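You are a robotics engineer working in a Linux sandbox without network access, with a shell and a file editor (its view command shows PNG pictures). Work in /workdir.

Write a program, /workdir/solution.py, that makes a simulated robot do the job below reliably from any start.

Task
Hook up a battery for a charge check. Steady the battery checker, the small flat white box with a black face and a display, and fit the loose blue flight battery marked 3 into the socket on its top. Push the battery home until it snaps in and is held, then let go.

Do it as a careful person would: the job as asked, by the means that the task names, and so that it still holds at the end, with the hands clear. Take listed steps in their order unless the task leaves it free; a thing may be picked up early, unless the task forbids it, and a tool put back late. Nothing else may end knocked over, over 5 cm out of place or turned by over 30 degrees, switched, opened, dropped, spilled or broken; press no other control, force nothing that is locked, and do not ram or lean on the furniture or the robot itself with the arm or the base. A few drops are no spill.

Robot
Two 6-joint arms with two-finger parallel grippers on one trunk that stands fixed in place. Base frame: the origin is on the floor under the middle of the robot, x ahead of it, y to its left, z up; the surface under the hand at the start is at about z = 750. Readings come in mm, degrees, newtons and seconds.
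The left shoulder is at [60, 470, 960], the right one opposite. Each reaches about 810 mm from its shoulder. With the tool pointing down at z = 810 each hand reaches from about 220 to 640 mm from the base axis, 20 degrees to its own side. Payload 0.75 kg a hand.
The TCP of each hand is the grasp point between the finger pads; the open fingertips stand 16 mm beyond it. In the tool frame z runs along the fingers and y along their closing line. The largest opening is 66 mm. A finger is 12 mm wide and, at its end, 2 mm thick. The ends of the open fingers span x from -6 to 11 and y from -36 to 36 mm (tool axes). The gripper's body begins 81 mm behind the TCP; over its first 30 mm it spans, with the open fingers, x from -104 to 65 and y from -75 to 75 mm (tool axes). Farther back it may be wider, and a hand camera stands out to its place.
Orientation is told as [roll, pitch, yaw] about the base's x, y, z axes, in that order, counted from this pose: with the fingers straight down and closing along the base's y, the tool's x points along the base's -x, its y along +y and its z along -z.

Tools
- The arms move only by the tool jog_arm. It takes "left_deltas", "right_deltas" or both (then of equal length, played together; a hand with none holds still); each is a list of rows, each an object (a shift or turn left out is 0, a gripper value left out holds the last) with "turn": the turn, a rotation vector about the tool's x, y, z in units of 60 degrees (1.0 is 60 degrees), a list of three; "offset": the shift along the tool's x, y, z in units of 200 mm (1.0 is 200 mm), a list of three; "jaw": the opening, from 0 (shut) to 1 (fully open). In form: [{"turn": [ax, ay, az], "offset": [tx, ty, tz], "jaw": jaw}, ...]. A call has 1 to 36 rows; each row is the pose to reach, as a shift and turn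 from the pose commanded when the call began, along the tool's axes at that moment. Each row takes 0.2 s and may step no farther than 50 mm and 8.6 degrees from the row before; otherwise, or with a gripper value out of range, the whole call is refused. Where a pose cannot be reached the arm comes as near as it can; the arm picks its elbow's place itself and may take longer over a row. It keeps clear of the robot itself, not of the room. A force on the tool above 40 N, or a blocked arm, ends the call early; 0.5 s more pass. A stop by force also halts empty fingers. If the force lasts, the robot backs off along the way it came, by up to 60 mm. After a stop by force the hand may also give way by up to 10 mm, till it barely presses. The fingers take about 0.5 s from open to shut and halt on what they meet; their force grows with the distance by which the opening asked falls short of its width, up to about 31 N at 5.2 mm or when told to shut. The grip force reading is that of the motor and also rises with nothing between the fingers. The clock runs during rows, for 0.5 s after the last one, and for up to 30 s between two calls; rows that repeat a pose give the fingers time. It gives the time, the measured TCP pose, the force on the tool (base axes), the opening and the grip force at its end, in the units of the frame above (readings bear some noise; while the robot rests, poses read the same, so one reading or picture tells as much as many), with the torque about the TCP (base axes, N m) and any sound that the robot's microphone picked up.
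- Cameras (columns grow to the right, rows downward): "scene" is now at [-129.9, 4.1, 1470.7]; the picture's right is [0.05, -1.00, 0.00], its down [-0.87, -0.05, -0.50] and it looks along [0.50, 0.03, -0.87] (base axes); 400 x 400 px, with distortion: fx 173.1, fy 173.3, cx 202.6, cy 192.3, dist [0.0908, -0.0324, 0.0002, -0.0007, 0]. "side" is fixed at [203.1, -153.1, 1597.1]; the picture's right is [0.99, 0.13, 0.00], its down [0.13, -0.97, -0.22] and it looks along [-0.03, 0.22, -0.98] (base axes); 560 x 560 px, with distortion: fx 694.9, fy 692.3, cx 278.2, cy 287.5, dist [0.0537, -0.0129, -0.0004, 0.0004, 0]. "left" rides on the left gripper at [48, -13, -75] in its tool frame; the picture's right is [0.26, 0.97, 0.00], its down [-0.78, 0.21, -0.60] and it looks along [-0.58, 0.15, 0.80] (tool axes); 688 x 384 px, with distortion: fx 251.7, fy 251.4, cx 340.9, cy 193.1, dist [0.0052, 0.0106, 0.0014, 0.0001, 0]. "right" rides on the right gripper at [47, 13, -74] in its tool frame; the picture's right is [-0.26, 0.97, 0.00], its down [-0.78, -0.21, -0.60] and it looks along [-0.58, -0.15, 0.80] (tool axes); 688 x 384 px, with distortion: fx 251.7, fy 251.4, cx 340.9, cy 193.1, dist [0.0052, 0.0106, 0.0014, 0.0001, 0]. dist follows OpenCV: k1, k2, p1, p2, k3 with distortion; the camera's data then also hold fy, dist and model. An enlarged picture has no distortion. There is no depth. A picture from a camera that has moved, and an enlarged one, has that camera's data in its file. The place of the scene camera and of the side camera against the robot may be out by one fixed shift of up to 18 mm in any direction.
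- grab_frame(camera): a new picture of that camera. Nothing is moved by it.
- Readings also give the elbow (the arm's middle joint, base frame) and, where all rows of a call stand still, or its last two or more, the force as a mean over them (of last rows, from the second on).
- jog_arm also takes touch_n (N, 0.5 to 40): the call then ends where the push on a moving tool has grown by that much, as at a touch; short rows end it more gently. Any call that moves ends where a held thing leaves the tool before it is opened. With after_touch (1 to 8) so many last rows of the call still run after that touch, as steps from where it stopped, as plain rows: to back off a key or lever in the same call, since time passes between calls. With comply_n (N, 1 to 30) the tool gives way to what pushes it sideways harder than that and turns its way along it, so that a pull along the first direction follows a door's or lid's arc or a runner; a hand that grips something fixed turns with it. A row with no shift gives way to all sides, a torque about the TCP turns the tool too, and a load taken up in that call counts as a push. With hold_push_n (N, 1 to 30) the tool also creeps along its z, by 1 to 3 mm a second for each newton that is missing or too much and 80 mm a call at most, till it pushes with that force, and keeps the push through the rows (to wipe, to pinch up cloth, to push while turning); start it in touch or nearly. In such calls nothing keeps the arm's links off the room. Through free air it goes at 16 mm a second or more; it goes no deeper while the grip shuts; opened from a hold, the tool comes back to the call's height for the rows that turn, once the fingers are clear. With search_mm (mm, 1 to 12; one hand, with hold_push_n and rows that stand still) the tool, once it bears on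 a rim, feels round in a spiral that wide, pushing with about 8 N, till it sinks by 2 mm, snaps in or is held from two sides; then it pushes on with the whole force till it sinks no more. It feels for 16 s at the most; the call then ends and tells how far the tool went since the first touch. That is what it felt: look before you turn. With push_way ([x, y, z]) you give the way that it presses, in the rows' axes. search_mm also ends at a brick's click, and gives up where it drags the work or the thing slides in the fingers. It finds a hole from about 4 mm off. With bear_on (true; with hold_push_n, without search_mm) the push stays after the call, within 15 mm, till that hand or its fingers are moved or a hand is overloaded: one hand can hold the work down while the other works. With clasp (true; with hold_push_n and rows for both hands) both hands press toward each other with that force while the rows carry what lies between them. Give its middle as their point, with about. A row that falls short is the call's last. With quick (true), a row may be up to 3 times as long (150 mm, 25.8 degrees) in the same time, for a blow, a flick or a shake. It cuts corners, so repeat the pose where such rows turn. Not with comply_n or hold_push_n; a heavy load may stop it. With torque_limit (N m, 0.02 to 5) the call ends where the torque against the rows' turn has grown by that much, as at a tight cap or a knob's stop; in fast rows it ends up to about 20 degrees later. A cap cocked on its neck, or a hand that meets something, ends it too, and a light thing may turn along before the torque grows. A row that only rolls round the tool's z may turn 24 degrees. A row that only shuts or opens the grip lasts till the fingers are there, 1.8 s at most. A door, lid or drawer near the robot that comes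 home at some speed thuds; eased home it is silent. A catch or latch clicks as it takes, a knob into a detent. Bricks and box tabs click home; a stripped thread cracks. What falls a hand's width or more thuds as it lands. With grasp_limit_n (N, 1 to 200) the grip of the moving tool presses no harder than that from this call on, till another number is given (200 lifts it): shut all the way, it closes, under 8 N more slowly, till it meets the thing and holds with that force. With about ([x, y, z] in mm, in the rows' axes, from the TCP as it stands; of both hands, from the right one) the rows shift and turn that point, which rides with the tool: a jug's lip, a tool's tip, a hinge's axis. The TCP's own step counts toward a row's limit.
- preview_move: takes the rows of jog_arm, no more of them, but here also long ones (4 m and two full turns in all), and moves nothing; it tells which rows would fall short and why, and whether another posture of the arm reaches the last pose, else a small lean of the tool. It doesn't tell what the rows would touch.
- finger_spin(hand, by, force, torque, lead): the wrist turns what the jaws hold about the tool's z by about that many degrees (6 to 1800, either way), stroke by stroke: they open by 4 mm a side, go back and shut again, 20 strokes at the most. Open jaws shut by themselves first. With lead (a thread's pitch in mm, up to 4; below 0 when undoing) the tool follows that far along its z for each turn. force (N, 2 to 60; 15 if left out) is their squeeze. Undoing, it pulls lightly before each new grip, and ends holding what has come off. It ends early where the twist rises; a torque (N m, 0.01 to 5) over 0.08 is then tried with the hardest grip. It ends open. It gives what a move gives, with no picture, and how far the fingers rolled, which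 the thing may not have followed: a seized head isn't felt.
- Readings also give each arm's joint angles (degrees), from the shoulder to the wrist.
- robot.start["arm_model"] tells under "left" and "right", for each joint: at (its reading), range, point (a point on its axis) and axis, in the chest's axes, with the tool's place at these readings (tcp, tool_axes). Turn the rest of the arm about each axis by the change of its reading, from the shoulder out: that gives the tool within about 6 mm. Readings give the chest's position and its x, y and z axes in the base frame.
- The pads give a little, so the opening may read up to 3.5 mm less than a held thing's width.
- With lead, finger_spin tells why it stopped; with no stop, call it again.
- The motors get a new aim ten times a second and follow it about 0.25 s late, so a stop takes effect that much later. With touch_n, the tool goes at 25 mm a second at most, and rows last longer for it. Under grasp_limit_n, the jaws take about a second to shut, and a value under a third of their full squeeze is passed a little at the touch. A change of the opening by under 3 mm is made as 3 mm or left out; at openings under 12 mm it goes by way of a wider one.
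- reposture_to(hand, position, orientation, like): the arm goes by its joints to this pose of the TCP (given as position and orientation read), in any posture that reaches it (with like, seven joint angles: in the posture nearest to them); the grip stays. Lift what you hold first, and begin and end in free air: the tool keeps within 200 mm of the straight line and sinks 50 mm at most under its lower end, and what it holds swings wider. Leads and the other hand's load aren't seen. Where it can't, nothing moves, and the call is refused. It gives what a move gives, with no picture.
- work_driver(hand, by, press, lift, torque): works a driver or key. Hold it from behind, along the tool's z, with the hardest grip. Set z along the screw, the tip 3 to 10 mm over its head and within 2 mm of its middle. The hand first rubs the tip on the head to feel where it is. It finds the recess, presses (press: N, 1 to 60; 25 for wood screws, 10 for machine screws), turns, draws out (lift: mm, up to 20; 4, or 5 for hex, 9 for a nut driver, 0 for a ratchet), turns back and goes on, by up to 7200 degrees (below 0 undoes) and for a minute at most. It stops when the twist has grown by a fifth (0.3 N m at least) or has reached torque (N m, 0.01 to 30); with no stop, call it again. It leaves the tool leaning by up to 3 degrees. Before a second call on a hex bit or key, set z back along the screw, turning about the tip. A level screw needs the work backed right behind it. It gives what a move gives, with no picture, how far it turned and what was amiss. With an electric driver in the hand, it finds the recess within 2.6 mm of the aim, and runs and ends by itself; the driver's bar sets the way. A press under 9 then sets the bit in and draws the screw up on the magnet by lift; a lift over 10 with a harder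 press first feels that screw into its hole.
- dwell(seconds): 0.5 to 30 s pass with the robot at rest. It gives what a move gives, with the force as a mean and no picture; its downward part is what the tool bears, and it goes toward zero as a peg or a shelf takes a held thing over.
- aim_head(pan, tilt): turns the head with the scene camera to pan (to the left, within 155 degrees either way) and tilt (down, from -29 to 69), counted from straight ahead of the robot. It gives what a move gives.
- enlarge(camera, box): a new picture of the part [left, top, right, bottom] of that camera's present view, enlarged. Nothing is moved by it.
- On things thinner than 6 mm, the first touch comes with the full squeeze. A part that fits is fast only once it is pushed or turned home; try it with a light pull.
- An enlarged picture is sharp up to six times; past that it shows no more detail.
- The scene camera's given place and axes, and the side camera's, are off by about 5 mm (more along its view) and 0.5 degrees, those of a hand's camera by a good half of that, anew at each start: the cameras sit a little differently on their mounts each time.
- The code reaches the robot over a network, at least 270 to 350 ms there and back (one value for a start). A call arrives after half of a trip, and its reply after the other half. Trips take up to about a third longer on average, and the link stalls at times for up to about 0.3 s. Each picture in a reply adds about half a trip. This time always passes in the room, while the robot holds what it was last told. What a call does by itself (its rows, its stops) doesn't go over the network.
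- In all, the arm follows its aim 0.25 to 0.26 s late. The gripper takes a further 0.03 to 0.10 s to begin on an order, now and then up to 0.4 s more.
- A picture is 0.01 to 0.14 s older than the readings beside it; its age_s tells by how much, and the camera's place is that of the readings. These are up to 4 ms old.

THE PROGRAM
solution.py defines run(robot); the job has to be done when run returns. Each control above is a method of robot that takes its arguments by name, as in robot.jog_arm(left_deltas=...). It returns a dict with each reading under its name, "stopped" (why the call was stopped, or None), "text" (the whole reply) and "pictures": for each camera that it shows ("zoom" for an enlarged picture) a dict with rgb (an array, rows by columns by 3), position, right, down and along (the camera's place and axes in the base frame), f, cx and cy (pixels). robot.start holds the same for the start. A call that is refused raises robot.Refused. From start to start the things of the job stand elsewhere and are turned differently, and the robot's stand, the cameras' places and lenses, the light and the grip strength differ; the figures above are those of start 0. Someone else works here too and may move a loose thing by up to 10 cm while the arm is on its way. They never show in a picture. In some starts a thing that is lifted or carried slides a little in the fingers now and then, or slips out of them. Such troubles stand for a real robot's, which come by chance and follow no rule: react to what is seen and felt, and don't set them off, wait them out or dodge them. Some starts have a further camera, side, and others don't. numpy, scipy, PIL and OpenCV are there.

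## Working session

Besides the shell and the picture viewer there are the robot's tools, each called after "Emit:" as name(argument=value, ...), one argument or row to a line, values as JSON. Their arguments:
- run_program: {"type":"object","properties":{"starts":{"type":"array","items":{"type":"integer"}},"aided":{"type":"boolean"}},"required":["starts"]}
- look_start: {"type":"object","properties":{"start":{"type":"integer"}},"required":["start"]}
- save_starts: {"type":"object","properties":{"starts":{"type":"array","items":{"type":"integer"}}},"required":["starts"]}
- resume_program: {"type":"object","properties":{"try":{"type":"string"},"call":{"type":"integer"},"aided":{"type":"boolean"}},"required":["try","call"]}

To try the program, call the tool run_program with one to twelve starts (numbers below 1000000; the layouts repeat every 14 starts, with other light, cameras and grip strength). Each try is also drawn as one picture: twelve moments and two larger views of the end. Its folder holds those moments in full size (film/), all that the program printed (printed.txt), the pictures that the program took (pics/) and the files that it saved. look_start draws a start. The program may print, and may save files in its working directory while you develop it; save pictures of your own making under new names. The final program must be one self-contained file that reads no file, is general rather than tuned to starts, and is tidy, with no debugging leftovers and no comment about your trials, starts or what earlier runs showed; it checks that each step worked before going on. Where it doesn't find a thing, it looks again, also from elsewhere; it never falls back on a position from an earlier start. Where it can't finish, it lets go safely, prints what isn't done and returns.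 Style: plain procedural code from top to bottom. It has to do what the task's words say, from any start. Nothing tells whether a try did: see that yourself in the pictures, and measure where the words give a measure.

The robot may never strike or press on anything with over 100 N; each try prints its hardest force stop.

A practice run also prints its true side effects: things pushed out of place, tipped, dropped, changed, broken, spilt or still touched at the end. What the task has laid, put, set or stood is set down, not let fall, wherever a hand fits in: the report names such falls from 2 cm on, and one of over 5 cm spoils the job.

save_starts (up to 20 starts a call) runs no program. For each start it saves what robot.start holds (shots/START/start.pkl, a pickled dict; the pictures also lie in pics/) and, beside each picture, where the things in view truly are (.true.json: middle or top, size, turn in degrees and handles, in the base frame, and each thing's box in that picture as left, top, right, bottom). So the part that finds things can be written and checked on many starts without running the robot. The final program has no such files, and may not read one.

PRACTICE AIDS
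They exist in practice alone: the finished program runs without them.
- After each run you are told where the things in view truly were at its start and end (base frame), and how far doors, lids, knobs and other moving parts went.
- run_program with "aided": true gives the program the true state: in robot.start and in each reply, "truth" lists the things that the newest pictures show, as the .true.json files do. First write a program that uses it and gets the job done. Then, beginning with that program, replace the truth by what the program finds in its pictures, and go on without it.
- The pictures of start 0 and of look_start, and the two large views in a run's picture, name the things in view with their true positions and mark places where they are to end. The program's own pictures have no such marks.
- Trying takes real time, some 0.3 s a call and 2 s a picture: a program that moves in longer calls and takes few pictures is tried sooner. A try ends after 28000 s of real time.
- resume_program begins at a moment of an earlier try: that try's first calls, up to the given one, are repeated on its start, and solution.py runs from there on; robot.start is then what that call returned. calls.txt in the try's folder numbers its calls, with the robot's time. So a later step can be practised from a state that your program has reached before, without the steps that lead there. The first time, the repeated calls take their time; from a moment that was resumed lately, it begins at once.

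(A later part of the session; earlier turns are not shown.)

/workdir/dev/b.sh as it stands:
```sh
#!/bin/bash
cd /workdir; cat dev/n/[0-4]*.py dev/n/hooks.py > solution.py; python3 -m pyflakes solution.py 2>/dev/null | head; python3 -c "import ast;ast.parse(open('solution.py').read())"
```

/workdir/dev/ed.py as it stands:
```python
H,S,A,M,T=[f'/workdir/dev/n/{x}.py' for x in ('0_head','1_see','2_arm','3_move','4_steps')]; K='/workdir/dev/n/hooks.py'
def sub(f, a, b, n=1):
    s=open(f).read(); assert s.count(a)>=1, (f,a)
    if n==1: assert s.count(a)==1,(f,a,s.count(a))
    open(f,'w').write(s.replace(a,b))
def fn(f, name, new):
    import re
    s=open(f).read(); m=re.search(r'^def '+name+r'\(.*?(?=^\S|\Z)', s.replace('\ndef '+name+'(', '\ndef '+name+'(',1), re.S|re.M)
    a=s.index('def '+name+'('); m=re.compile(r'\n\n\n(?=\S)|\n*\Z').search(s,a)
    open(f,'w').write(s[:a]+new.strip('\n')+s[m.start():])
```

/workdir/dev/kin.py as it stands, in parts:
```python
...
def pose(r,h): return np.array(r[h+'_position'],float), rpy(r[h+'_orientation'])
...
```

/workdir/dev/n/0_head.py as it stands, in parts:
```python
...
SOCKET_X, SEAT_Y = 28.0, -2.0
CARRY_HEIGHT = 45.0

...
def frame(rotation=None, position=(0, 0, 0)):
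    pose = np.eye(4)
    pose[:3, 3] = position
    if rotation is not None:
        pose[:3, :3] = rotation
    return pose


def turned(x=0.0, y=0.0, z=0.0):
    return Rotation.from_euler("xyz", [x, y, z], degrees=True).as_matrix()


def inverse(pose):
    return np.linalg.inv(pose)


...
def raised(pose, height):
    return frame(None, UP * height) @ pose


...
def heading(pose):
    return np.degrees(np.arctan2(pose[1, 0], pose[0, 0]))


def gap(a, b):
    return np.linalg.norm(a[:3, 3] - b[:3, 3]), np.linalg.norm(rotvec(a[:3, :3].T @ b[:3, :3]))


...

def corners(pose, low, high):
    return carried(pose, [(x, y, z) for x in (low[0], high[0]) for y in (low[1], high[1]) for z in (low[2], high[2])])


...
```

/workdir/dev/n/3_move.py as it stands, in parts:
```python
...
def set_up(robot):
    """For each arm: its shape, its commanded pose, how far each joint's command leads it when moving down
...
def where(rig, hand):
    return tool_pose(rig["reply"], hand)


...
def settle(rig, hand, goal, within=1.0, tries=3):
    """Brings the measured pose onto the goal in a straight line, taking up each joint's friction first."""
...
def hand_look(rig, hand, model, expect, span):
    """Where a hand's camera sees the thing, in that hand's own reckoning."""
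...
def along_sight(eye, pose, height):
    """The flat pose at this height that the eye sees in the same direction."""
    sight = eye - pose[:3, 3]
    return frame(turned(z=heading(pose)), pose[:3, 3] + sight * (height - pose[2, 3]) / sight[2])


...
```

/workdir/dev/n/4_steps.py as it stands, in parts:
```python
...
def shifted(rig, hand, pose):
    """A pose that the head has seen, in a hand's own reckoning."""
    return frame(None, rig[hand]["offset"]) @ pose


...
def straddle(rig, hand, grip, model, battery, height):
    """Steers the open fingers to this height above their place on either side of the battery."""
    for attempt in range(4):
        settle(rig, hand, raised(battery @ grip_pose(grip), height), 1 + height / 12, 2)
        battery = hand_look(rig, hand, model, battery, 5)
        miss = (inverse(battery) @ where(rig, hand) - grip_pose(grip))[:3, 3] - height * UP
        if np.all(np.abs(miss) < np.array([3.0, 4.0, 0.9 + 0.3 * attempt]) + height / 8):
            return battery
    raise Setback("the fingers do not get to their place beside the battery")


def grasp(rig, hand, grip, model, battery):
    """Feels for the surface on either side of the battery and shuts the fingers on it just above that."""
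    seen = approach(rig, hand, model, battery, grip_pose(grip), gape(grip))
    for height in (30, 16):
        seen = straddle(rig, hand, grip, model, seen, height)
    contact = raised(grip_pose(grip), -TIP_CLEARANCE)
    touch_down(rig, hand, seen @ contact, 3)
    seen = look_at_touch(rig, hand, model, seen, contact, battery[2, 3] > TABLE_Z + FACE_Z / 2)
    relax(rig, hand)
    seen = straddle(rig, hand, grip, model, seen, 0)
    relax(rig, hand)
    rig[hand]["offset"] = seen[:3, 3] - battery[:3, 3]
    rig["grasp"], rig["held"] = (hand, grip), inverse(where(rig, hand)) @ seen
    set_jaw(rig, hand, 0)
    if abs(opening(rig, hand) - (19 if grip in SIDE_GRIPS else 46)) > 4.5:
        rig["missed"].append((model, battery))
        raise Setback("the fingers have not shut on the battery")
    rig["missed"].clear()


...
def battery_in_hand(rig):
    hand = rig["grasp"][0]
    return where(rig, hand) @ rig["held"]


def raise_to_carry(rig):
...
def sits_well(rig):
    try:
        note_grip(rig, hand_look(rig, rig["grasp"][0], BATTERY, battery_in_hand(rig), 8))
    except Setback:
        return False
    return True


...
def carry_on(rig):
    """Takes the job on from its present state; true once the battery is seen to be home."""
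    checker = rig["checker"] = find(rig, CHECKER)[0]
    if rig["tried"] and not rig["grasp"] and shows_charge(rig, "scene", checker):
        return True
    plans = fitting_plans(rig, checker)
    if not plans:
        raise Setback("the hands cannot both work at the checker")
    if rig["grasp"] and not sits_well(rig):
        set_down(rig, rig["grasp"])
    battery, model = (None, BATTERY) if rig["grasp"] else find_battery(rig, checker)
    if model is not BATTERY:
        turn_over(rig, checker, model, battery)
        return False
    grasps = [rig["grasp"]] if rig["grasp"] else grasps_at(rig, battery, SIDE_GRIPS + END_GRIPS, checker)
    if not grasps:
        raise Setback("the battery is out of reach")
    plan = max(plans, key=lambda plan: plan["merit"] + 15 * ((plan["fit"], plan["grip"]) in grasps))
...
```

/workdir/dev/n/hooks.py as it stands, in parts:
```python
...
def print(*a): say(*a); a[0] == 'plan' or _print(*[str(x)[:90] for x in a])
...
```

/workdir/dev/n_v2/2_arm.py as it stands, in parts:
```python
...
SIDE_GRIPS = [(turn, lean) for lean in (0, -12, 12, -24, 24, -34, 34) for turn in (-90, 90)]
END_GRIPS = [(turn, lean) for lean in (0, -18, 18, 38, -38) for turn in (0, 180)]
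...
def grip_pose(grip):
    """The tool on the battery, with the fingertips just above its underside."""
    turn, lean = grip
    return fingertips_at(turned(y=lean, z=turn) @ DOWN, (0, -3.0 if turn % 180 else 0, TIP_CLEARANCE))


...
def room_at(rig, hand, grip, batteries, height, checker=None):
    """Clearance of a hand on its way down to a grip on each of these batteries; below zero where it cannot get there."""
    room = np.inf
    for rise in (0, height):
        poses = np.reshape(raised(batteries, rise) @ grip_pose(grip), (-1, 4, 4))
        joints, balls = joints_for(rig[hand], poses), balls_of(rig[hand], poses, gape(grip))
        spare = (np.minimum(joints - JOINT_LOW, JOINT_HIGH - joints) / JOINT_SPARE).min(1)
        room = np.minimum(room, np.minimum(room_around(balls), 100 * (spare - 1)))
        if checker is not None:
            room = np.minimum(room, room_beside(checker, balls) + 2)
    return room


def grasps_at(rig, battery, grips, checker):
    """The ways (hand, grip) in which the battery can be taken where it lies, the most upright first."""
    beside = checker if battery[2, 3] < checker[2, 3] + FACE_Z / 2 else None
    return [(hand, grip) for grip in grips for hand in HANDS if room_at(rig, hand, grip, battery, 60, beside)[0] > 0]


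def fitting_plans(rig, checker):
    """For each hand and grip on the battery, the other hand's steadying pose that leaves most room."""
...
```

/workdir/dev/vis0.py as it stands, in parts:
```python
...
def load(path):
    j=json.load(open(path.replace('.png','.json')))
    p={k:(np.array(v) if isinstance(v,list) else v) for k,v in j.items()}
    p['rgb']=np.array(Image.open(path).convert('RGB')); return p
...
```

```bash
cd /workdir; python3 - <<'E'
exec(open('/workdir/dev/ed.py').read())
sub(H,'''def corners(''','''def levelled(pose, beyond=0.0):
    """The pose laid flat, if it slants by more than so many degrees."""
    flat = frame(turned(z=heading(pose)), pose[:3, 3])
    return flat if gap(pose, flat)[1] > beyond else pose


def corners(''')
sub(M,'''    return frame(turned(z=heading(pose)), pose[:3, 3] + sight * (height - pose[2, 3]) / sight[2])''','''    return frame(None, sight * (height - pose[2, 3]) / sight[2]) @ levelled(pose)''')
sub(T,'''        settle(rig, hand, raised(battery @ grip_pose(grip), height), 1 + height / 12, 2)
        battery = hand_look(rig, hand, model, battery, 5)
''','''        settle(rig, hand, raised(levelled(battery, 10) @ grip_pose(grip), height), 1 + height / 12, 2)
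        battery = levelled(hand_look(rig, hand, model, battery, 5), 10)
''')
sub(T,'''    rig["grasp"], rig["held"] = (hand, grip), inverse(where(rig, hand)) @ seen
''','''    rig["grasp"], rig["held"], rig["uses"] = (hand, grip), inverse(where(rig, hand)) @ seen, 0
''')
sub(T,'''if rig["grasp"] and not sits_well(rig):
        set_down''','''if rig["grasp"] and (rig["uses"] >= 2 or not sits_well(rig)):
        set_down''')
sub(T,'''    hand = rig["grasp"][0]
    seen = shifted(rig, hand, checker)
''','''    hand = rig["grasp"][0]
    rig["uses"] += 1
    seen = shifted(rig, hand, checker)
''')
sub(A,'for rise in (0, height):','for rise in (-PRESS_DEPTH, height):')
sub(H,'CARRY_HEIGHT = 45.0','CARRY_HEIGHT, PRESS_DEPTH = 45.0, 8.0')
E
cat > dev/t12.py <<'E'
import sys,pickle,json,glob
exec(''.join(open(f).read() for f in sorted(glob.glob('dev/n/[0-4]*.py'))))
class R: start=pickle.load(open('shots/0/start.pkl','rb'))
rig=set_up(R)
for s in range(14):
    t={}
    for f in glob.glob(f'shots/{s}/pics/*.true.json'): t.update({x['name']:x for x in json.load(open(f))['things']})
    c,b=t['battery checker'],t['number 3 flight battery']; out=[]
    for PRESS_DEPTH in (0,8):
      for dx in (-8,12):
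        C,B=(frame(turned(z=k['yaw']),[k['centre'][0]+dx,k['centre'][1],750]) for k in (c,b))
        P=fitting_plans(rig,C); G=grasps_at(rig,B,SIDE_GRIPS+END_GRIPS,C)
        p=max(P,key=lambda plan: plan["merit"] + 15 * ((plan["fit"], plan["grip"]) in G)) if P else None
        out.append(f"{p['fit'][0]}{p['grip'][0]}/{p['grip'][1]}:{p['room']:.0f}{'' if (p['fit'],p['grip']) in G else '*'}({len(P)})" if p else 'NONE')
    print(s,c['centre'][:2],c['yaw'],b['centre'][:2],*out)
E
python3 dev/t12.py
```

```text
0 [250.0, -112.0] 119.0 [300.0, 100.0] l-90/0:27(10) l-90/12:23(11) l-90/0:22(10) l90/-12:21(11)Traceback (most recent call last):
  File "/workdir/dev/t12.py", line 8, in <module>
    c,b=t['battery checker'],t['number 3 flight battery']; out=[]
                             ~^^^^^^^^^^^^^^^^^^^^^^^^^^^
KeyError: 'number 3 flight battery'
```

```bash
cd /workdir; python3 - <<'E'
exec(open('/workdir/dev/ed.py').read())
sub('dev/t12.py',"c,b=t['battery checker'],t['number 3 flight battery']","c,b=t['battery checker'],t.get('number 3 flight battery',dict(centre=[250.,150.],yaw=-90))")
E
python3 dev/t12.py
```

```text
0 [250.0, -112.0] 119.0 [300.0, 100.0] l-90/0:27(10) l-90/12:23(11) l-90/0:22(10) l90/-12:21(11)
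1 [314.0, 24.0] 177.0 [250.0, 150.0] l-90/12:38(21) l-90/12:35(20) l-90/0:23(20) l-90/0:27(20)
2 [292.0, -45.0] 5.0 [250.0, 150.0] l-90/-24:26(17) l-90/-12:25(18) l-90/-24:26(17) l-90/-12:25(18)
3 [284.0, -10.0] 76.0 [300.0, 100.0] l90/12:33(17) l90/0:29(19) l90/0:21(17) l90/0:29(19)
4 [276.0, -23.0] 129.0 [300.0, 150.0] l-90/0:27(16) l-90/0:31(16) l-90/0:27(16) l-90/0:31(16)
5 [277.0, -29.0] -74.0 [300.0, 50.0] r-90/0:31*(16) r-90/0:31*(18) r-90/0:31*(16) r-90/0:31*(18)
6 [285.0, -45.0] -21.0 [300.0, 100.0] l-90/-12:13(10) l-90/-24:16(13) l-90/-12:13(10) l-90/-24:16(12)
7 [380.0, -37.0] 178.0 [250.0, 150.0] l-90/0:27(18) l-90/12:28(17) l-90/0:27(18) l-90/0:18(17)
8 [264.0, -70.0] 50.0 [350.0, 50.0] l90/0:29(12) l90/0:29(14) l90/0:29(12) l90/0:29(13)
9 [367.0, -2.0] 56.0 [300.0, 100.0] l90/0:29(10) l-90/0:27(8) l90/0:29(10) l-90/0:27(7)
10 [349.0, 19.0] -152.0 [300.0, 150.0] l90/-24:35(14) l90/-24:35(13) l90/-24:35(14) l90/-24:35(13)
11 [370.0, -35.0] 158.0 [300.0, 50.0] l-90/12:38(13) l-90/12:37(13) l-90/0:23(13) l-90/0:27(13)
12 [299.0, -69.0] 161.0 [300.0, 150.0] l-90/12:39(11) l-90/12:39(11) l-90/0:23(11) l-90/0:23(11)
13 [272.0, -91.0] 132.0 [350.0, 100.0] l-90/0:27(14) l-90/0:31(15) l-90/0:27(14) l-90/0:31(15)
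```

```bash
cd /workdir; dev/b.sh
```

```text
(no output)
```

Emit:
run_program(
  starts=[56,57,59,61,62,63,66,67],
)

```text
start 56: the program ran to its end; ended at 272 s after 156 calls; force stops 0; side effects: none; picture: runs/032_start56/film.png
truly, at the start (base frame, mm): battery checker middle [250.0, -112.0, 764.0], turned 119.0 degrees; bench scale tare button middle [474.0, -155.0, 769.0], slid to -0.0 (shut 0.0, open 2.0); number 3 flight battery middle [300.0, 100.0, 754.0], turned -90.0 degrees; bench scale middle [560.0, -100.0, 759.0], turned -90.0 degrees; white remote elevator stick middle [515.0, 230.0, 803.0], turned to 0.0 degrees (shut 0.0, open 22.0); balsa sheet middle [540.0, -330.0, 753.0], turned -96.0 degrees; white remote aileron gimbal middle [515.0, 230.0, 786.0], turned to 0.0 degrees (shut -22.0, open 22.0); white remote power button middle [508.0, 276.0, 786.0], slid to -0.0 (shut 0.0, open 1.0); white remote throttle stick middle [502.0, 319.0, 802.0], turned to -0.0 degrees (shut 0.0, open 32.0); remote control middle [488.0, 274.0, 768.0], turned -85.0 degrees; white remote rudder gimbal middle [508.0, 319.0, 786.0], turned to 0.0 degrees (shut -22.0, open 22.0); balsa offcut middle [689.0, -44.0, 753.0], turned -98.0 degrees; spare wing panel middle [695.0, -330.0, 754.0], turned -90.0 degrees; thrust stand switch middle [759.0, -155.0, 780.0], slid to 0.0 (shut 0.0, open 10.0); port sport plane propeller middle [711.0, 50.0, 796.0], turned to -0.0 degrees (shut 0.0, open 360.0); thrust stand knob middle [759.0, -47.0, 784.0], turned to 0.0 degrees (shut 0.0, open 180.0)
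truly, at the end (base frame, mm): battery checker middle [254.0, -108.0, 764.0], turned 121.0 degrees; white remote throttle stick middle [502.0, 319.0, 802.0], turned to -0.0 degrees (shut 0.0, open 32.0); remote control middle [488.0, 274.0, 768.0], turned -85.0 degrees; white remote power button middle [508.0, 276.0, 786.0], slid to -0.0 (shut 0.0, open 1.0); white remote elevator stick middle [515.0, 230.0, 803.0], turned to 0.0 degrees (shut 0.0, open 22.0); white remote rudder gimbal middle [508.0, 319.0, 786.0], turned to 0.0 degrees (shut -22.0, open 22.0); white remote aileron gimbal middle [515.0, 230.0, 786.0], turned to 0.0 degrees (shut -22.0, open 22.0); bench scale tare button middle [474.0, -155.0, 769.0], slid to -0.0 (shut 0.0, open 2.0); number 3 flight battery middle [242.0, -82.0, 774.0], turned 121.0 degrees; balsa sheet middle [540.0, -330.0, 753.0], turned -96.0 degrees; plywood doubler middle [475.0, -530.0, 751.0], turned -79.0 degrees; bench scale middle [560.0, -100.0, 759.0], turned -90.0 degrees; sanding block middle [620.0, -500.0, 765.0], turned -10.0 degrees; spare wing panel middle [695.0, -330.0, 754.0], turned -90.0 degrees; foam offcut middle [474.0, -634.0, 753.0], turned -70.0 degrees; starboard sport plane propeller middle [717.0, 178.0, 796.0], turned to -0.0 degrees (shut 0.0, open 360.0)
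truly, parts that move: bench scale tare button slides from 0 (shut) to 2 (open) mm: -0 at the start, -0 to -0 on the way, -0 at the end; white remote elevator stick turns from 0 (shut) to 22 (open) degrees: 0 at the start, 0 to 0 on the way, 0 at the end; white remote aileron gimbal turns from -22 (shut) to 22 (open) degrees: 0 at the start, 0 to 0 on the way, 0 at the end; white remote power button slides from 0 (shut) to 1 (open) mm: -0 at the start, -0 to -0 on the way, -0 at the end; white remote throttle stick turns from 0 (shut) to 32 (open) degrees: -0 at the start, -0 to -0 on the way, -0 at the end; white remote rudder gimbal turns from -22 (shut) to 22 (open) degrees: 0 at the start, 0 to 0 on the way, 0 at the end; thrust stand switch slides from 0 (shut) to 10 (open) mm: 0 at the start, 0 to 0 on the way, 0 at the end; port sport plane propeller turns from 0 (shut) to 360 (open) degrees: -0 at the start, -0 to -0 on the way, -0 at the end
The battery is home and held, and the display shows its charge.
cpu 16

start 57: the program ran to its end; ended at 176 s after 89 calls; force stops 0; side effects: none; picture: runs/032_start57/film.png
truly, at the start (base frame, mm): battery checker middle [314.0, 24.0, 764.0], turned 177.0 degrees; white remote throttle stick middle [452.0, 369.0, 802.0], turned to -0.0 degrees (shut 0.0, open 32.0); white remote flight mode switch middle [440.0, 325.0, 787.0], slid to 4.0 (shut 0.0, open 8.0); white remote rudder gimbal middle [458.0, 369.0, 786.0], turned to 0.0 degrees (shut -22.0, open 22.0); white remote elevator stick middle [465.0, 280.0, 803.0], turned to 0.0 degrees (shut 0.0, open 22.0); white remote power button middle [458.0, 326.0, 786.0], slid to -0.0 (shut 0.0, open 1.0); white remote left steering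 trim button middle [445.0, 293.0, 786.0], slid to -0.0 (shut 0.0, open 1.0); white remote right steering trim button middle [446.0, 279.0, 786.0], slid to -0.0 (shut 0.0, open 1.0); remote control middle [438.0, 324.0, 768.0], turned -85.0 degrees; white remote aileron gimbal middle [465.0, 280.0, 786.0], turned to 0.0 degrees (shut -22.0, open 22.0); bench scale tare button middle [424.0, -105.0, 769.0], slid to -0.0 (shut 0.0, open 2.0); number 3 flight battery middle [250.0, 150.0, 754.0], turned -90.0 degrees; bench scale middle [510.0, -50.0, 759.0], turned -90.0 degrees; port propeller middle [563.0, 616.0, 795.0], turned to 0.0 degrees (shut 0.0, open 360.0); starboard sport plane propeller middle [667.0, 228.0, 796.0], turned to -0.0 degrees (shut 0.0, open 360.0); instruction leaflet middle [508.0, 644.0, 750.0], its own corners [[408.0, 714.0, 750.0], [408.0, 574.0, 750.0], [608.0, 574.0, 750.0], [608.0, 714.0, 750.0]], 100% lying open
truly, at the end (base frame, mm): battery checker middle [316.0, 23.0, 764.0], turned 180.0 degrees; white remote left steering trim button middle [445.0, 293.0, 786.0], slid to -0.0 (shut 0.0, open 1.0); white remote right steering trim button middle [446.0, 279.0, 786.0], slid to -0.0 (shut 0.0, open 1.0); white remote elevator stick middle [465.0, 280.0, 803.0], turned to 0.0 degrees (shut 0.0, open 22.0); white remote flight mode switch middle [440.0, 325.0, 787.0], slid to 4.0 (shut 0.0, open 8.0); white remote aileron gimbal middle [465.0, 280.0, 786.0], turned to 0.0 degrees (shut -22.0, open 22.0); white remote throttle stick middle [452.0, 369.0, 802.0], turned to -0.0 degrees (shut 0.0, open 32.0); white remote power button middle [458.0, 326.0, 786.0], slid to -0.0 (shut 0.0, open 1.0); remote control middle [438.0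, 324.0, 768.0], turned -85.0 degrees; white remote rudder gimbal middle [458.0, 369.0, 786.0], turned to 0.0 degrees (shut -22.0, open 22.0); balsa sheet middle [490.0, -280.0, 753.0], turned -96.0 degrees; bench scale tare button middle [424.0, -105.0, 769.0], slid to -0.0 (shut 0.0, open 2.0); plywood doubler middle [425.0, -480.0, 751.0], turned -79.0 degrees; number 3 flight battery middle [288.0, 25.0, 775.0], turned 179.0 degrees; balsa offcut middle [565.0, -395.0, 753.0], turned -15.0 degrees; sanding block middle [570.0, -450.0, 765.0], turned -10.0 degrees
truly, parts that move: white remote throttle stick turns from 0 (shut) to 32 (open) degrees: -0 at the start, -0 to -0 on the way, -0 at the end; white remote flight mode switch slides from 0 (shut) to 8 (open) mm: 4 at the start, 4 to 4 on the way, 4 at the end; white remote rudder gimbal turns from -22 (shut) to 22 (open) degrees: 0 at the start, 0 to 0 on the way, 0 at the end; white remote elevator stick turns from 0 (shut) to 22 (open) degrees: 0 at the start, 0 to 0 on the way, 0 at the end; white remote power button slides from 0 (shut) to 1 (open) mm: -0 at the start, -0 to -0 on the way, -0 at the end; white remote left steering trim button slides from 0 (shut) to 1 (open) mm: -0 at the start, -0 to -0 on the way, -0 at the end; white remote right steering trim button slides from 0 (shut) to 1 (open) mm: -0 at the start, -0 to -0 on the way, -0 at the end; white remote aileron gimbal turns from -22 (shut) to 22 (open) degrees: 0 at the start, 0 to 0 on the way, 0 at the end
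The battery is home and held, and the display shows its charge.
cpu 16

start 59: the program ran to its end; ended at 190 s after 103 calls; force stops 0; side effects: none; picture: runs/032_start59/film.png
truly, at the start (base frame, mm): battery checker middle [284.0, -10.0, 764.0], turned 76.0 degrees; white remote elevator stick middle [515.0, 230.0, 803.0], turned to 0.0 degrees (shut 0.0, open 22.0); white remote flight mode switch middle [490.0, 276.0, 787.0], slid to 4.0 (shut 0.0, open 8.0); white remote left steering trim button middle [495.0, 243.0, 786.0], slid to -0.0 (shut 0.0, open 1.0); white remote right steering trim button middle [496.0, 230.0, 786.0], slid to -0.0 (shut 0.0, open 1.0); white remote nose-up trim button middle [503.0, 254.0, 786.0], slid to -0.0 (shut 0.0, open 1.0); white remote throttle stick middle [502.0, 319.0, 802.0], turned to -0.0 degrees (shut 0.0, open 32.0); white remote right turning trim button middle [489.0, 308.0, 786.0], slid to -0.0 (shut 0.0, open 1.0); white remote power button middle [508.0, 276.0, 786.0], slid to -0.0 (shut 0.0, open 1.0); white remote aileron gimbal middle [515.0, 230.0, 786.0], turned to 0.0 degrees (shut -22.0, open 22.0); white remote nose-down trim button middle [516.0, 256.0, 786.0], slid to -0.0 (shut 0.0, open 1.0); remote control middle [488.0, 274.0, 768.0], turned -85.0 degrees; white remote rudder gimbal middle [508.0, 320.0, 786.0], turned to 0.0 degrees (shut -22.0, open 22.0); number 3 flight battery middle [300.0, 100.0, 754.0], turned -90.0 degrees; bench scale tare button middle [474.0, -155.0, 769.0], slid to -0.0 (shut 0.0, open 2.0); bench scale middle [560.0, -100.0, 759.0], turned -90.0 degrees
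truly, at the end (base frame, mm): battery checker middle [272.0, -91.0, 764.0], turned 76.0 degrees; white remote flight mode switch middle [490.0, 276.0, 787.0], slid to 4.0 (shut 0.0, open 8.0); white remote right turning trim button middle [489.0, 308.0, 786.0], slid to -0.0 (shut 0.0, open 1.0); white remote throttle stick middle [502.0, 319.0, 802.0], turned to -0.0 degrees (shut 0.0, open 32.0); white remote left steering trim button middle [495.0, 243.0, 786.0], slid to -0.0 (shut 0.0, open 1.0); white remote right steering trim button middle [496.0, 230.0, 786.0], slid to -0.0 (shut 0.0, open 1.0); white remote nose-up trim button middle [503.0, 254.0, 786.0], slid to -0.0 (shut 0.0, open 1.0); remote control middle [488.0, 274.0, 768.0], turned -85.0 degrees; white remote power button middle [508.0, 276.0, 786.0], slid to -0.0 (shut 0.0, open 1.0); white remote elevator stick middle [515.0, 230.0, 803.0], turned to 0.0 degrees (shut 0.0, open 22.0); white remote rudder gimbal middle [508.0, 320.0, 786.0], turned to 0.0 degrees (shut -22.0, open 22.0); white remote nose-down trim button middle [516.0, 256.0, 786.0], slid to -0.0 (shut 0.0, open 1.0); white remote aileron gimbal middle [515.0, 230.0, 786.0], turned to 0.0 degrees (shut -22.0, open 22.0); bench scale tare button middle [474.0, -155.0, 769.0], slid to -0.0 (shut 0.0, open 2.0); number 3 flight battery middle [281.0, -64.0, 775.0], turned 76.0 degrees; balsa sheet middle [540.0, -330.0, 753.0], turned -96.0 degrees
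truly, parts that move: white remote elevator stick turns from 0 (shut) to 22 (open) degrees: 0 at the start, 0 to 0 on the way, 0 at the end; white remote flight mode switch slides from 0 (shut) to 8 (open) mm: 4 at the start, 4 to 4 on the way, 4 at the end; white remote left steering trim button slides from 0 (shut) to 1 (open) mm: -0 at the start, -0 to -0 on the way, -0 at the end; white remote right steering trim button slides from 0 (shut) to 1 (open) mm: -0 at the start, -0 to -0 on the way, -0 at the end; white remote nose-up trim button slides from 0 (shut) to 1 (open) mm: -0 at the start, -0 to -0 on the way, -0 at the end; white remote throttle stick turns from 0 (shut) to 32 (open) degrees: -0 at the start, -0 to -0 on the way, -0 at the end; white remote right turning trim button slides from 0 (shut) to 1 (open) mm: -0 at the start, -0 to -0 on the way, -0 at the end; white remote power button slides from 0 (shut) to 1 (open) mm: -0 at the start, -0 to -0 on the way, -0 at the end
Setback: the right camera does not find the checker where it was
The battery is home and held, and the display shows its charge.
cpu 17

start 61: the program ran to its end; ended at 1152 s after 642 calls; force stops 0; side effects: pack tipped; picture: runs/032_start61/film.png
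truly, at the start (base frame, mm): battery checker middle [277.0, -29.0, 764.0], turned -74.0 degrees; white remote elevator stick middle [515.0, 180.0, 803.0], turned to 0.0 degrees (shut 0.0, open 22.0); white remote right steering trim button middle [496.0, 180.0, 786.0], slid to -0.0 (shut 0.0, open 1.0); white remote flight mode switch middle [490.0, 226.0, 787.0], slid to 4.0 (shut 0.0, open 8.0); white remote throttle stick middle [502.0, 269.0, 802.0], turned to -0.0 degrees (shut 0.0, open 32.0); white remote aileron gimbal middle [515.0, 180.0, 786.0], turned to 0.0 degrees (shut -22.0, open 22.0); white remote power button middle [508.0, 226.0, 786.0], slid to -0.0 (shut 0.0, open 1.0); white remote light button middle [499.0, 249.0, 786.0], slid to -0.0 (shut 0.0, open 1.0); remote control middle [488.0, 224.0, 768.0], turned -85.0 degrees; white remote rudder gimbal middle [508.0, 270.0, 786.0], turned to 0.0 degrees (shut -22.0, open 22.0); number 3 flight battery middle [300.0, 50.0, 754.0], turned -90.0 degrees; bench scale tare button middle [474.0, -205.0, 769.0], slid to -0.0 (shut 0.0, open 2.0); bench scale middle [560.0, -150.0, 759.0], turned -90.0 degrees; starboard sport plane propeller middle [717.0, 128.0, 796.0], turned to -0.0 degrees (shut 0.0, open 360.0); balsa sheet middle [540.0, -380.0, 753.0], turned -96.0 degrees; port sport plane propeller middle [711.0, 0.0, 796.0], turned to -0.0 degrees (shut 0.0, open 360.0)
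truly, at the end (base frame, mm): battery checker middle [277.0, -29.0, 764.0], turned -74.0 degrees; white remote throttle stick middle [502.0, 269.0, 802.0], turned to -0.0 degrees (shut 0.0, open 32.0); white remote flight mode switch middle [490.0, 226.0, 787.0], slid to 4.0 (shut 0.0, open 8.0); white remote light button middle [499.0, 249.0, 786.0], slid to -0.0 (shut 0.0, open 1.0); bench scale tare button middle [474.0, -200.0, 769.0], slid to -0.0 (shut 0.0, open 2.0); white remote rudder gimbal middle [508.0, 270.0, 786.0], turned to 0.0 degrees (shut -22.0, open 22.0); remote control middle [488.0, 224.0, 768.0], turned -85.0 degrees; white remote power button middle [508.0, 226.0, 786.0], slid to -0.0 (shut 0.0, open 1.0); white remote right steering trim button middle [496.0, 180.0, 786.0], slid to -0.0 (shut 0.0, open 1.0); number 3 flight battery middle [432.0, -135.0, 754.0], turned 139.0 degrees; white remote elevator stick middle [515.0, 180.0, 803.0], turned to 0.0 degrees (shut 0.0, open 22.0); white remote aileron gimbal middle [515.0, 180.0, 786.0], turned to 0.0 degrees (shut -22.0, open 22.0); balsa sheet middle [540.0, -380.0, 753.0], turned -96.0 degrees; bench scale middle [563.0, -150.0, 759.0], turned -93.0 degrees; plywood doubler middle [475.0, -580.0, 751.0], turned -79.0 degrees; instruction leaflet middle [558.0, 544.0, 750.0], its own corners [[458.0, 614.0, 750.0], [458.0, 474.0, 750.0], [658.0, 475.0, 750.0], [658.0, 615.0, 750.0]], 100% lying open
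truly, parts that move: white remote elevator stick turns from 0 (shut) to 22 (open) degrees: 0 at the start, 0 to 0 on the way, 0 at the end; white remote right steering trim button slides from 0 (shut) to 1 (open) mm: -0 at the start, -0 to -0 on the way, -0 at the end; white remote flight mode switch slides from 0 (shut) to 8 (open) mm: 4 at the start, 4 to 4 on the way, 4 at the end; white remote throttle stick turns from 0 (shut) to 32 (open) degrees: -0 at the start, -0 to -0 on the way, -0 at the end; white remote aileron gimbal turns from -22 (shut) to 22 (open) degrees: 0 at the start, 0 to 0 on the way, 0 at the end; white remote power button slides from 0 (shut) to 1 (open) mm: -0 at the start, -0 to -0 on the way, -0 at the end; white remote light button slides from 0 (shut) to 1 (open) mm: -0 at the start, -0 to -0 on the way, -0 at the end; white remote rudder gimbal turns from -22 (shut) to 22 (open) degrees: 0 at the start, 0 to 0 on the way, 0 at the end
Setback: the right arm was held up (stopped in row 12 (right hand): the held thing left the tool; t
Setback: the right hand has come to rest on something else
Setback: the right hand has come to rest on something else
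Setback: the right hand has come to rest on something else
Setback: the right hand has come to rest on something else
Setback: the right hand has come to rest on something else
Setback: the right hand has come to rest on something else
Setback: the right hand has come to rest on something else
Setback: the right hand has come to rest on something else
Setback: the right hand has come to rest on something else
Setback: the right hand has come to rest on something else
Setback: the right hand has come to rest on something else
Setback: the right hand has come to rest on something else
Setback: the right hand has come to rest on something else
Setback: the right hand has come to rest on something else
Setback: the right hand has come to rest on something else
Setback: the right hand has come to rest on something else
Setback: the right hand has come to rest on something else
Setback: the right hand has come to rest on something else
Setback: the right hand has come to rest on something else
Not done: the battery is not fitted (the right hand has come to rest on something else).
cpu 290

start 62: the program ran to its end; ended at 152 s after 84 calls; force stops 0; side effects: none; picture: runs/032_start62/film.png
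truly, at the start (base frame, mm): battery checker middle [285.0, -45.0, 764.0], turned -21.0 degrees; bench scale tare button middle [474.0, -155.0, 769.0], slid to -0.0 (shut 0.0, open 2.0); white remote elevator stick middle [515.0, 230.0, 803.0], turned to 0.0 degrees (shut 0.0, open 22.0); white remote left steering trim button middle [495.0, 243.0, 786.0], slid to -0.0 (shut 0.0, open 1.0); white remote flight mode switch middle [490.0, 275.0, 787.0], slid to 4.0 (shut 0.0, open 8.0); white remote throttle stick middle [502.0, 319.0, 802.0], turned to -0.0 degrees (shut 0.0, open 32.0); white remote power button middle [508.0, 276.0, 786.0], slid to -0.0 (shut 0.0, open 1.0); white remote aileron gimbal middle [515.0, 230.0, 786.0], turned to 0.0 degrees (shut -22.0, open 22.0); remote control middle [488.0, 274.0, 768.0], turned -85.0 degrees; white remote rudder gimbal middle [508.0, 319.0, 786.0], turned to 0.0 degrees (shut -22.0, open 22.0); number 3 flight battery middle [300.0, 100.0, 754.0], turned -90.0 degrees; bench scale middle [560.0, -100.0, 759.0], turned -90.0 degrees; balsa sheet middle [540.0, -330.0, 753.0], turned -96.0 degrees; balsa offcut middle [689.0, -44.0, 753.0], turned -98.0 degrees; starboard sport plane propeller middle [717.0, 178.0, 796.0], turned to -0.0 degrees (shut 0.0, open 360.0); spare wing panel middle [695.0, -330.0, 754.0], turned -90.0 degrees
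truly, at the end (base frame, mm): battery checker middle [288.0, -41.0, 764.0], turned -23.0 degrees; white remote flight mode switch middle [490.0, 275.0, 787.0], slid to 4.0 (shut 0.0, open 8.0); white remote throttle stick middle [502.0, 319.0, 802.0], turned to -0.0 degrees (shut 0.0, open 32.0); white remote left steering trim button middle [495.0, 243.0, 786.0], slid to -0.0 (shut 0.0, open 1.0); remote control middle [488.0, 274.0, 768.0], turned -85.0 degrees; white remote power button middle [508.0, 276.0, 786.0], slid to -0.0 (shut 0.0, open 1.0); white remote elevator stick middle [515.0, 230.0, 803.0], turned to 0.0 degrees (shut 0.0, open 22.0); white remote rudder gimbal middle [508.0, 319.0, 786.0], turned to 0.0 degrees (shut -22.0, open 22.0); white remote rate button middle [512.0, 298.0, 786.0], slid to -0.0 (shut 0.0, open 1.0); white remote aileron gimbal middle [515.0, 230.0, 786.0], turned to 0.0 degrees (shut -22.0, open 22.0); bench scale tare button middle [474.0, -155.0, 769.0], slid to -0.0 (shut 0.0, open 2.0); number 3 flight battery middle [313.0, -54.0, 775.0], turned -23.0 degrees; balsa sheet middle [540.0, -330.0, 753.0], turned -96.0 degrees; plywood doubler middle [475.0, -530.0, 751.0], turned -79.0 degrees; bench scale middle [560.0, -100.0, 759.0], turned -90.0 degrees; spare wing panel middle [695.0, -330.0, 754.0], turned -90.0 degrees
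truly, parts that move: bench scale tare button slides from 0 (shut) to 2 (open) mm: -0 at the start, -0 to -0 on the way, -0 at the end; white remote elevator stick turns from 0 (shut) to 22 (open) degrees: 0 at the start, 0 to 0 on the way, 0 at the end; white remote left steering trim button slides from 0 (shut) to 1 (open) mm: -0 at the start, -0 to -0 on the way, -0 at the end; white remote flight mode switch slides from 0 (shut) to 8 (open) mm: 4 at the start, 4 to 4 on the way, 4 at the end; white remote throttle stick turns from 0 (shut) to 32 (open) degrees: -0 at the start, -0 to -0 on the way, -0 at the end; white remote power button slides from 0 (shut) to 1 (open) mm: -0 at the start, -0 to -0 on the way, -0 at the end; white remote aileron gimbal turns from -22 (shut) to 22 (open) degrees: 0 at the start, 0 to 0 on the way, 0 at the end; white remote rudder gimbal turns from -22 (shut) to 22 (open) degrees: 0 at the start, 0 to 0 on the way, 0 at the end
The battery is home and held, and the display shows its charge.
cpu 11

start 63: the program ran to its end; ended at 186 s after 98 calls; force stops 0; side effects: none; picture: runs/032_start63/film.png
truly, at the start (base frame, mm): battery checker middle [380.0, -37.0, 764.0], turned 178.0 degrees; white remote elevator stick middle [515.0, 230.0, 803.0], turned to 0.0 degrees (shut 0.0, open 22.0); white remote flight mode switch middle [490.0, 276.0, 787.0], slid to 4.0 (shut 0.0, open 8.0); white remote throttle stick middle [502.0, 319.0, 802.0], turned to -0.0 degrees (shut 0.0, open 32.0); white remote aileron gimbal middle [515.0, 230.0, 786.0], turned to 0.0 degrees (shut -22.0, open 22.0); white remote power button middle [508.0, 276.0, 786.0], slid to -0.0 (shut 0.0, open 1.0); remote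 control middle [488.0, 274.0, 768.0], turned -85.0 degrees; white remote rudder gimbal middle [508.0, 320.0, 786.0], turned to 0.0 degrees (shut -22.0, open 22.0); number 3 flight battery middle [300.0, 100.0, 754.0], turned -90.0 degrees; bench scale tare button middle [474.0, -155.0, 769.0], slid to -0.0 (shut 0.0, open 2.0); bench scale middle [560.0, -100.0, 759.0], turned -90.0 degrees; starboard sport plane propeller middle [717.0, 178.0, 796.0], turned to -0.0 degrees (shut 0.0, open 360.0)
truly, at the end (base frame, mm): battery checker middle [410.0, 48.0, 764.0], turned 177.0 degrees; white remote flight mode switch middle [490.0, 276.0, 787.0], slid to 4.0 (shut 0.0, open 8.0); white remote throttle stick middle [502.0, 319.0, 802.0], turned to -0.0 degrees (shut 0.0, open 32.0); remote control middle [488.0, 274.0, 768.0], turned -85.0 degrees; white remote power button middle [508.0, 276.0, 786.0], slid to -0.0 (shut 0.0, open 1.0); white remote elevator stick middle [515.0, 230.0, 803.0], turned to 0.0 degrees (shut 0.0, open 22.0); white remote rudder gimbal middle [508.0, 320.0, 786.0], turned to 0.0 degrees (shut -22.0, open 22.0); white remote aileron gimbal middle [515.0, 230.0, 786.0], turned to 0.0 degrees (shut -22.0, open 22.0); bench scale tare button middle [474.0, -155.0, 769.0], slid to -0.0 (shut 0.0, open 2.0); balsa sheet middle [540.0, -330.0, 753.0], turned -96.0 degrees; number 3 flight battery middle [382.0, 51.0, 775.0], turned 176.0 degrees; bench scale middle [560.0, -100.0, 759.0], turned -90.0 degrees; plywood doubler middle [475.0, -530.0, 751.0], turned -79.0 degrees; balsa offcut middle [615.0, -445.0, 753.0], turned -15.0 degrees; spare wing panel middle [695.0, -330.0, 754.0], turned -90.0 degrees; sanding block middle [620.0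, -500.0, 765.0], turned -10.0 degrees
truly, parts that move: white remote elevator stick turns from 0 (shut) to 22 (open) degrees: 0 at the start, 0 to 0 on the way, 0 at the end; white remote flight mode switch slides from 0 (shut) to 8 (open) mm: 4 at the start, 4 to 4 on the way, 4 at the end; white remote throttle stick turns from 0 (shut) to 32 (open) degrees: -0 at the start, -0 to -0 on the way, -0 at the end; white remote aileron gimbal turns from -22 (shut) to 22 (open) degrees: 0 at the start, 0 to 0 on the way, 0 at the end; white remote power button slides from 0 (shut) to 1 (open) mm: -0 at the start, -0 to -0 on the way, -0 at the end; white remote rudder gimbal turns from -22 (shut) to 22 (open) degrees: 0 at the start, 0 to 0 on the way, 0 at the end; bench scale tare button slides from 0 (shut) to 2 (open) mm: -0 at the start, -0 to -0 on the way, -0 at the end; starboard sport plane propeller turns from 0 (shut) to 360 (open) degrees: -0 at the start, -0 to -0 on the way, -0 at the end
Setback: the right camera does not find the checker where it was
The battery is home and held, and the display shows its charge.
cpu 16

start 66: the program ran to its end; ended at 194 s after 99 calls; force stops 0; side effects: none; picture: runs/032_start66/film.png
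truly, at the start (base frame, mm): battery checker middle [349.0, 19.0, 764.0], turned -152.0 degrees; white remote throttle stick middle [502.0, 369.0, 802.0], turned to -0.0 degrees (shut 0.0, open 32.0); number 3 flight battery middle [300.0, 150.0, 754.0], turned -90.0 degrees; white remote flight mode switch middle [490.0, 325.0, 787.0], slid to 4.0 (shut 0.0, open 8.0); white remote elevator stick middle [515.0, 280.0, 803.0], turned to 0.0 degrees (shut 0.0, open 22.0); white remote power button middle [508.0, 326.0, 786.0], slid to -0.0 (shut 0.0, open 1.0); bench scale tare button middle [474.0, -105.0, 769.0], slid to -0.0 (shut 0.0, open 2.0); remote control middle [488.0, 324.0, 768.0], turned -85.0 degrees; white remote aileron gimbal middle [515.0, 280.0, 786.0], turned to 0.0 degrees (shut -22.0, open 22.0); bench scale middle [560.0, -50.0, 759.0], turned -90.0 degrees; port propeller middle [613.0, 616.0, 795.0], turned to 0.0 degrees (shut 0.0, open 360.0); balsa sheet middle [540.0, -280.0, 753.0], turned -96.0 degrees; starboard sport plane propeller middle [717.0, 228.0, 796.0], turned to -0.0 degrees (shut 0.0, open 360.0); instruction leaflet middle [558.0, 644.0, 750.0], its own corners [[458.0, 714.0, 750.0], [458.0, 574.0, 750.0], [658.0, 574.0, 750.0], [658.0, 714.0, 750.0]], 100% lying open; charger mode switch middle [764.0, 359.0, 788.0], slid to 0.0 (shut 0.0, open 12.0); balsa offcut middle [689.0, 6.0, 753.0], turned -98.0 degrees
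truly, at the end (base frame, mm): battery checker middle [353.0, 21.0, 764.0], turned -151.0 degrees; white remote flight mode switch middle [490.0, 325.0, 787.0], slid to 4.0 (shut 0.0, open 8.0); white remote elevator stick middle [515.0, 280.0, 803.0], turned to 0.0 degrees (shut 0.0, open 22.0); remote control middle [488.0, 324.0, 768.0], turned -85.0 degrees; white remote throttle stick middle [502.0, 369.0, 802.0], turned to -0.0 degrees (shut 0.0, open 32.0); white remote power button middle [508.0, 326.0, 786.0], slid to -0.0 (shut 0.0, open 1.0); white remote aileron gimbal middle [515.0, 280.0, 786.0], turned to 0.0 degrees (shut -22.0, open 22.0); balsa sheet middle [540.0, -280.0, 753.0], turned -96.0 degrees; bench scale tare button middle [474.0, -105.0, 769.0], slid to -0.0 (shut 0.0, open 2.0); plywood doubler middle [475.0, -480.0, 751.0], turned -79.0 degrees; number 3 flight battery middle [327.0, 9.0, 775.0], turned -151.0 degrees; bench scale middle [560.0, -50.0, 759.0], turned -90.0 degrees; sanding block middle [620.0, -450.0, 765.0], turned -10.0 degrees; foam offcut middle [474.0, -584.0, 753.0], turned -70.0 degrees; spare wing panel middle [695.0, -280.0, 754.0], turned -90.0 degrees; starboard sport plane propeller middle [717.0, 228.0, 796.0], turned to -0.0 degrees (shut 0.0, open 360.0)
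truly, parts that move: white remote throttle stick turns from 0 (shut) to 32 (open) degrees: -0 at the start, -0 to -0 on the way, -0 at the end; white remote flight mode switch slides from 0 (shut) to 8 (open) mm: 4 at the start, 4 to 4 on the way, 4 at the end; white remote elevator stick turns from 0 (shut) to 22 (open) degrees: 0 at the start, 0 to 0 on the way, 0 at the end; white remote power button slides from 0 (shut) to 1 (open) mm: -0 at the start, -0 to -0 on the way, -0 at the end; bench scale tare button slides from 0 (shut) to 2 (open) mm: -0 at the start, -0 to -0 on the way, -0 at the end; white remote aileron gimbal turns from -22 (shut) to 22 (open) degrees: 0 at the start, 0 to 0 on the way, 0 at the end; port propeller turns from 0 (shut) to 360 (open) degrees: 0 at the start, 0 to 0 on the way, 0 at the end; starboard sport plane propeller turns from 0 (shut) to 360 (open) degrees: -0 at the start, -0 to -0 on the way, -0 at the end
The battery is home and held, and the display shows its charge.
cpu 32

start 67: the program ran to its end; ended at 152 s after 79 calls; force stops 0; side effects: none; picture: runs/032_start67/film.png
truly, at the start (base frame, mm): battery checker middle [370.0, -35.0, 764.0], turned 158.0 degrees; white remote elevator stick middle [515.0, 180.0, 803.0], turned to 0.0 degrees (shut 0.0, open 22.0); white remote right steering trim button middle [496.0, 179.0, 786.0], slid to -0.0 (shut 0.0, open 1.0); white remote left steering trim button middle [495.0, 193.0, 786.0], slid to -0.0 (shut 0.0, open 1.0); white remote flight mode switch middle [490.0, 225.0, 787.0], slid to 4.0 (shut 0.0, open 8.0); white remote throttle stick middle [502.0, 269.0, 802.0], turned to -0.0 degrees (shut 0.0, open 32.0); white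 remote aileron gimbal middle [515.0, 180.0, 786.0], turned to 0.0 degrees (shut -22.0, open 22.0); white remote power button middle [508.0, 226.0, 786.0], slid to -0.0 (shut 0.0, open 1.0); white remote right turning trim button middle [489.0, 258.0, 786.0], slid to -0.0 (shut 0.0, open 1.0); remote control middle [488.0, 224.0, 768.0], turned -85.0 degrees; white remote rudder gimbal middle [508.0, 269.0, 786.0], turned to 0.0 degrees (shut -22.0, open 22.0); bench scale tare button middle [474.0, -205.0, 769.0], slid to -0.0 (shut 0.0, open 2.0); number 3 flight battery middle [300.0, 50.0, 754.0], turned -90.0 degrees; bench scale middle [560.0, -150.0, 759.0], turned -90.0 degrees; starboard sport plane propeller middle [717.0, 128.0, 796.0], turned to -0.0 degrees (shut 0.0, open 360.0); balsa sheet middle [540.0, -380.0, 753.0], turned -96.0 degrees
truly, at the end (base frame, mm): battery checker middle [371.0, -37.0, 764.0], turned 159.0 degrees; white remote throttle stick middle [502.0, 269.0, 802.0], turned to -0.0 degrees (shut 0.0, open 32.0); white remote right turning trim button middle [489.0, 258.0, 786.0], slid to -0.0 (shut 0.0, open 1.0); white remote flight mode switch middle [490.0, 225.0, 787.0], slid to 4.0 (shut 0.0, open 8.0); bench scale tare button middle [474.0, -205.0, 769.0], slid to -0.0 (shut 0.0, open 2.0); white remote rudder gimbal middle [508.0, 269.0, 786.0], turned to 0.0 degrees (shut -22.0, open 22.0); remote control middle [488.0, 224.0, 768.0], turned -85.0 degrees; white remote left steering trim button middle [495.0, 193.0, 786.0], slid to -0.0 (shut 0.0, open 1.0); white remote power button middle [508.0, 226.0, 786.0], slid to -0.0 (shut 0.0, open 1.0); white remote right steering trim button middle [496.0, 179.0, 786.0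], slid to -0.0 (shut 0.0, open 1.0); white remote elevator stick middle [515.0, 180.0, 803.0], turned to 0.0 degrees (shut 0.0, open 22.0); white remote aileron gimbal middle [515.0, 180.0, 786.0], turned to 0.0 degrees (shut -22.0, open 22.0); balsa sheet middle [540.0, -380.0, 753.0], turned -96.0 degrees; number 3 flight battery middle [345.0, -25.0, 775.0], turned 158.0 degrees; bench scale middle [560.0, -150.0, 759.0], turned -90.0 degrees; plywood doubler middle [475.0, -580.0, 751.0], turned -79.0 degrees
truly, parts that move: white remote elevator stick turns from 0 (shut) to 22 (open) degrees: 0 at the start, 0 to 0 on the way, 0 at the end; white remote right steering trim button slides from 0 (shut) to 1 (open) mm: -0 at the start, -0 to -0 on the way, -0 at the end; white remote left steering trim button slides from 0 (shut) to 1 (open) mm: -0 at the start, -0 to -0 on the way, -0 at the end; white remote flight mode switch slides from 0 (shut) to 8 (open) mm: 4 at the start, 4 to 4 on the way, 4 at the end; white remote throttle stick turns from 0 (shut) to 32 (open) degrees: -0 at the start, -0 to -0 on the way, -0 at the end; white remote aileron gimbal turns from -22 (shut) to 22 (open) degrees: 0 at the start, 0 to 0 on the way, 0 at the end; white remote power button slides from 0 (shut) to 1 (open) mm: -0 at the start, -0 to -0 on the way, -0 at the end; white remote right turning trim button slides from 0 (shut) to 1 (open) mm: -0 at the start, -0 to -0 on the way, -0 at the end
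The battery is home and held, and the display shows its charge.
cpu 11
```

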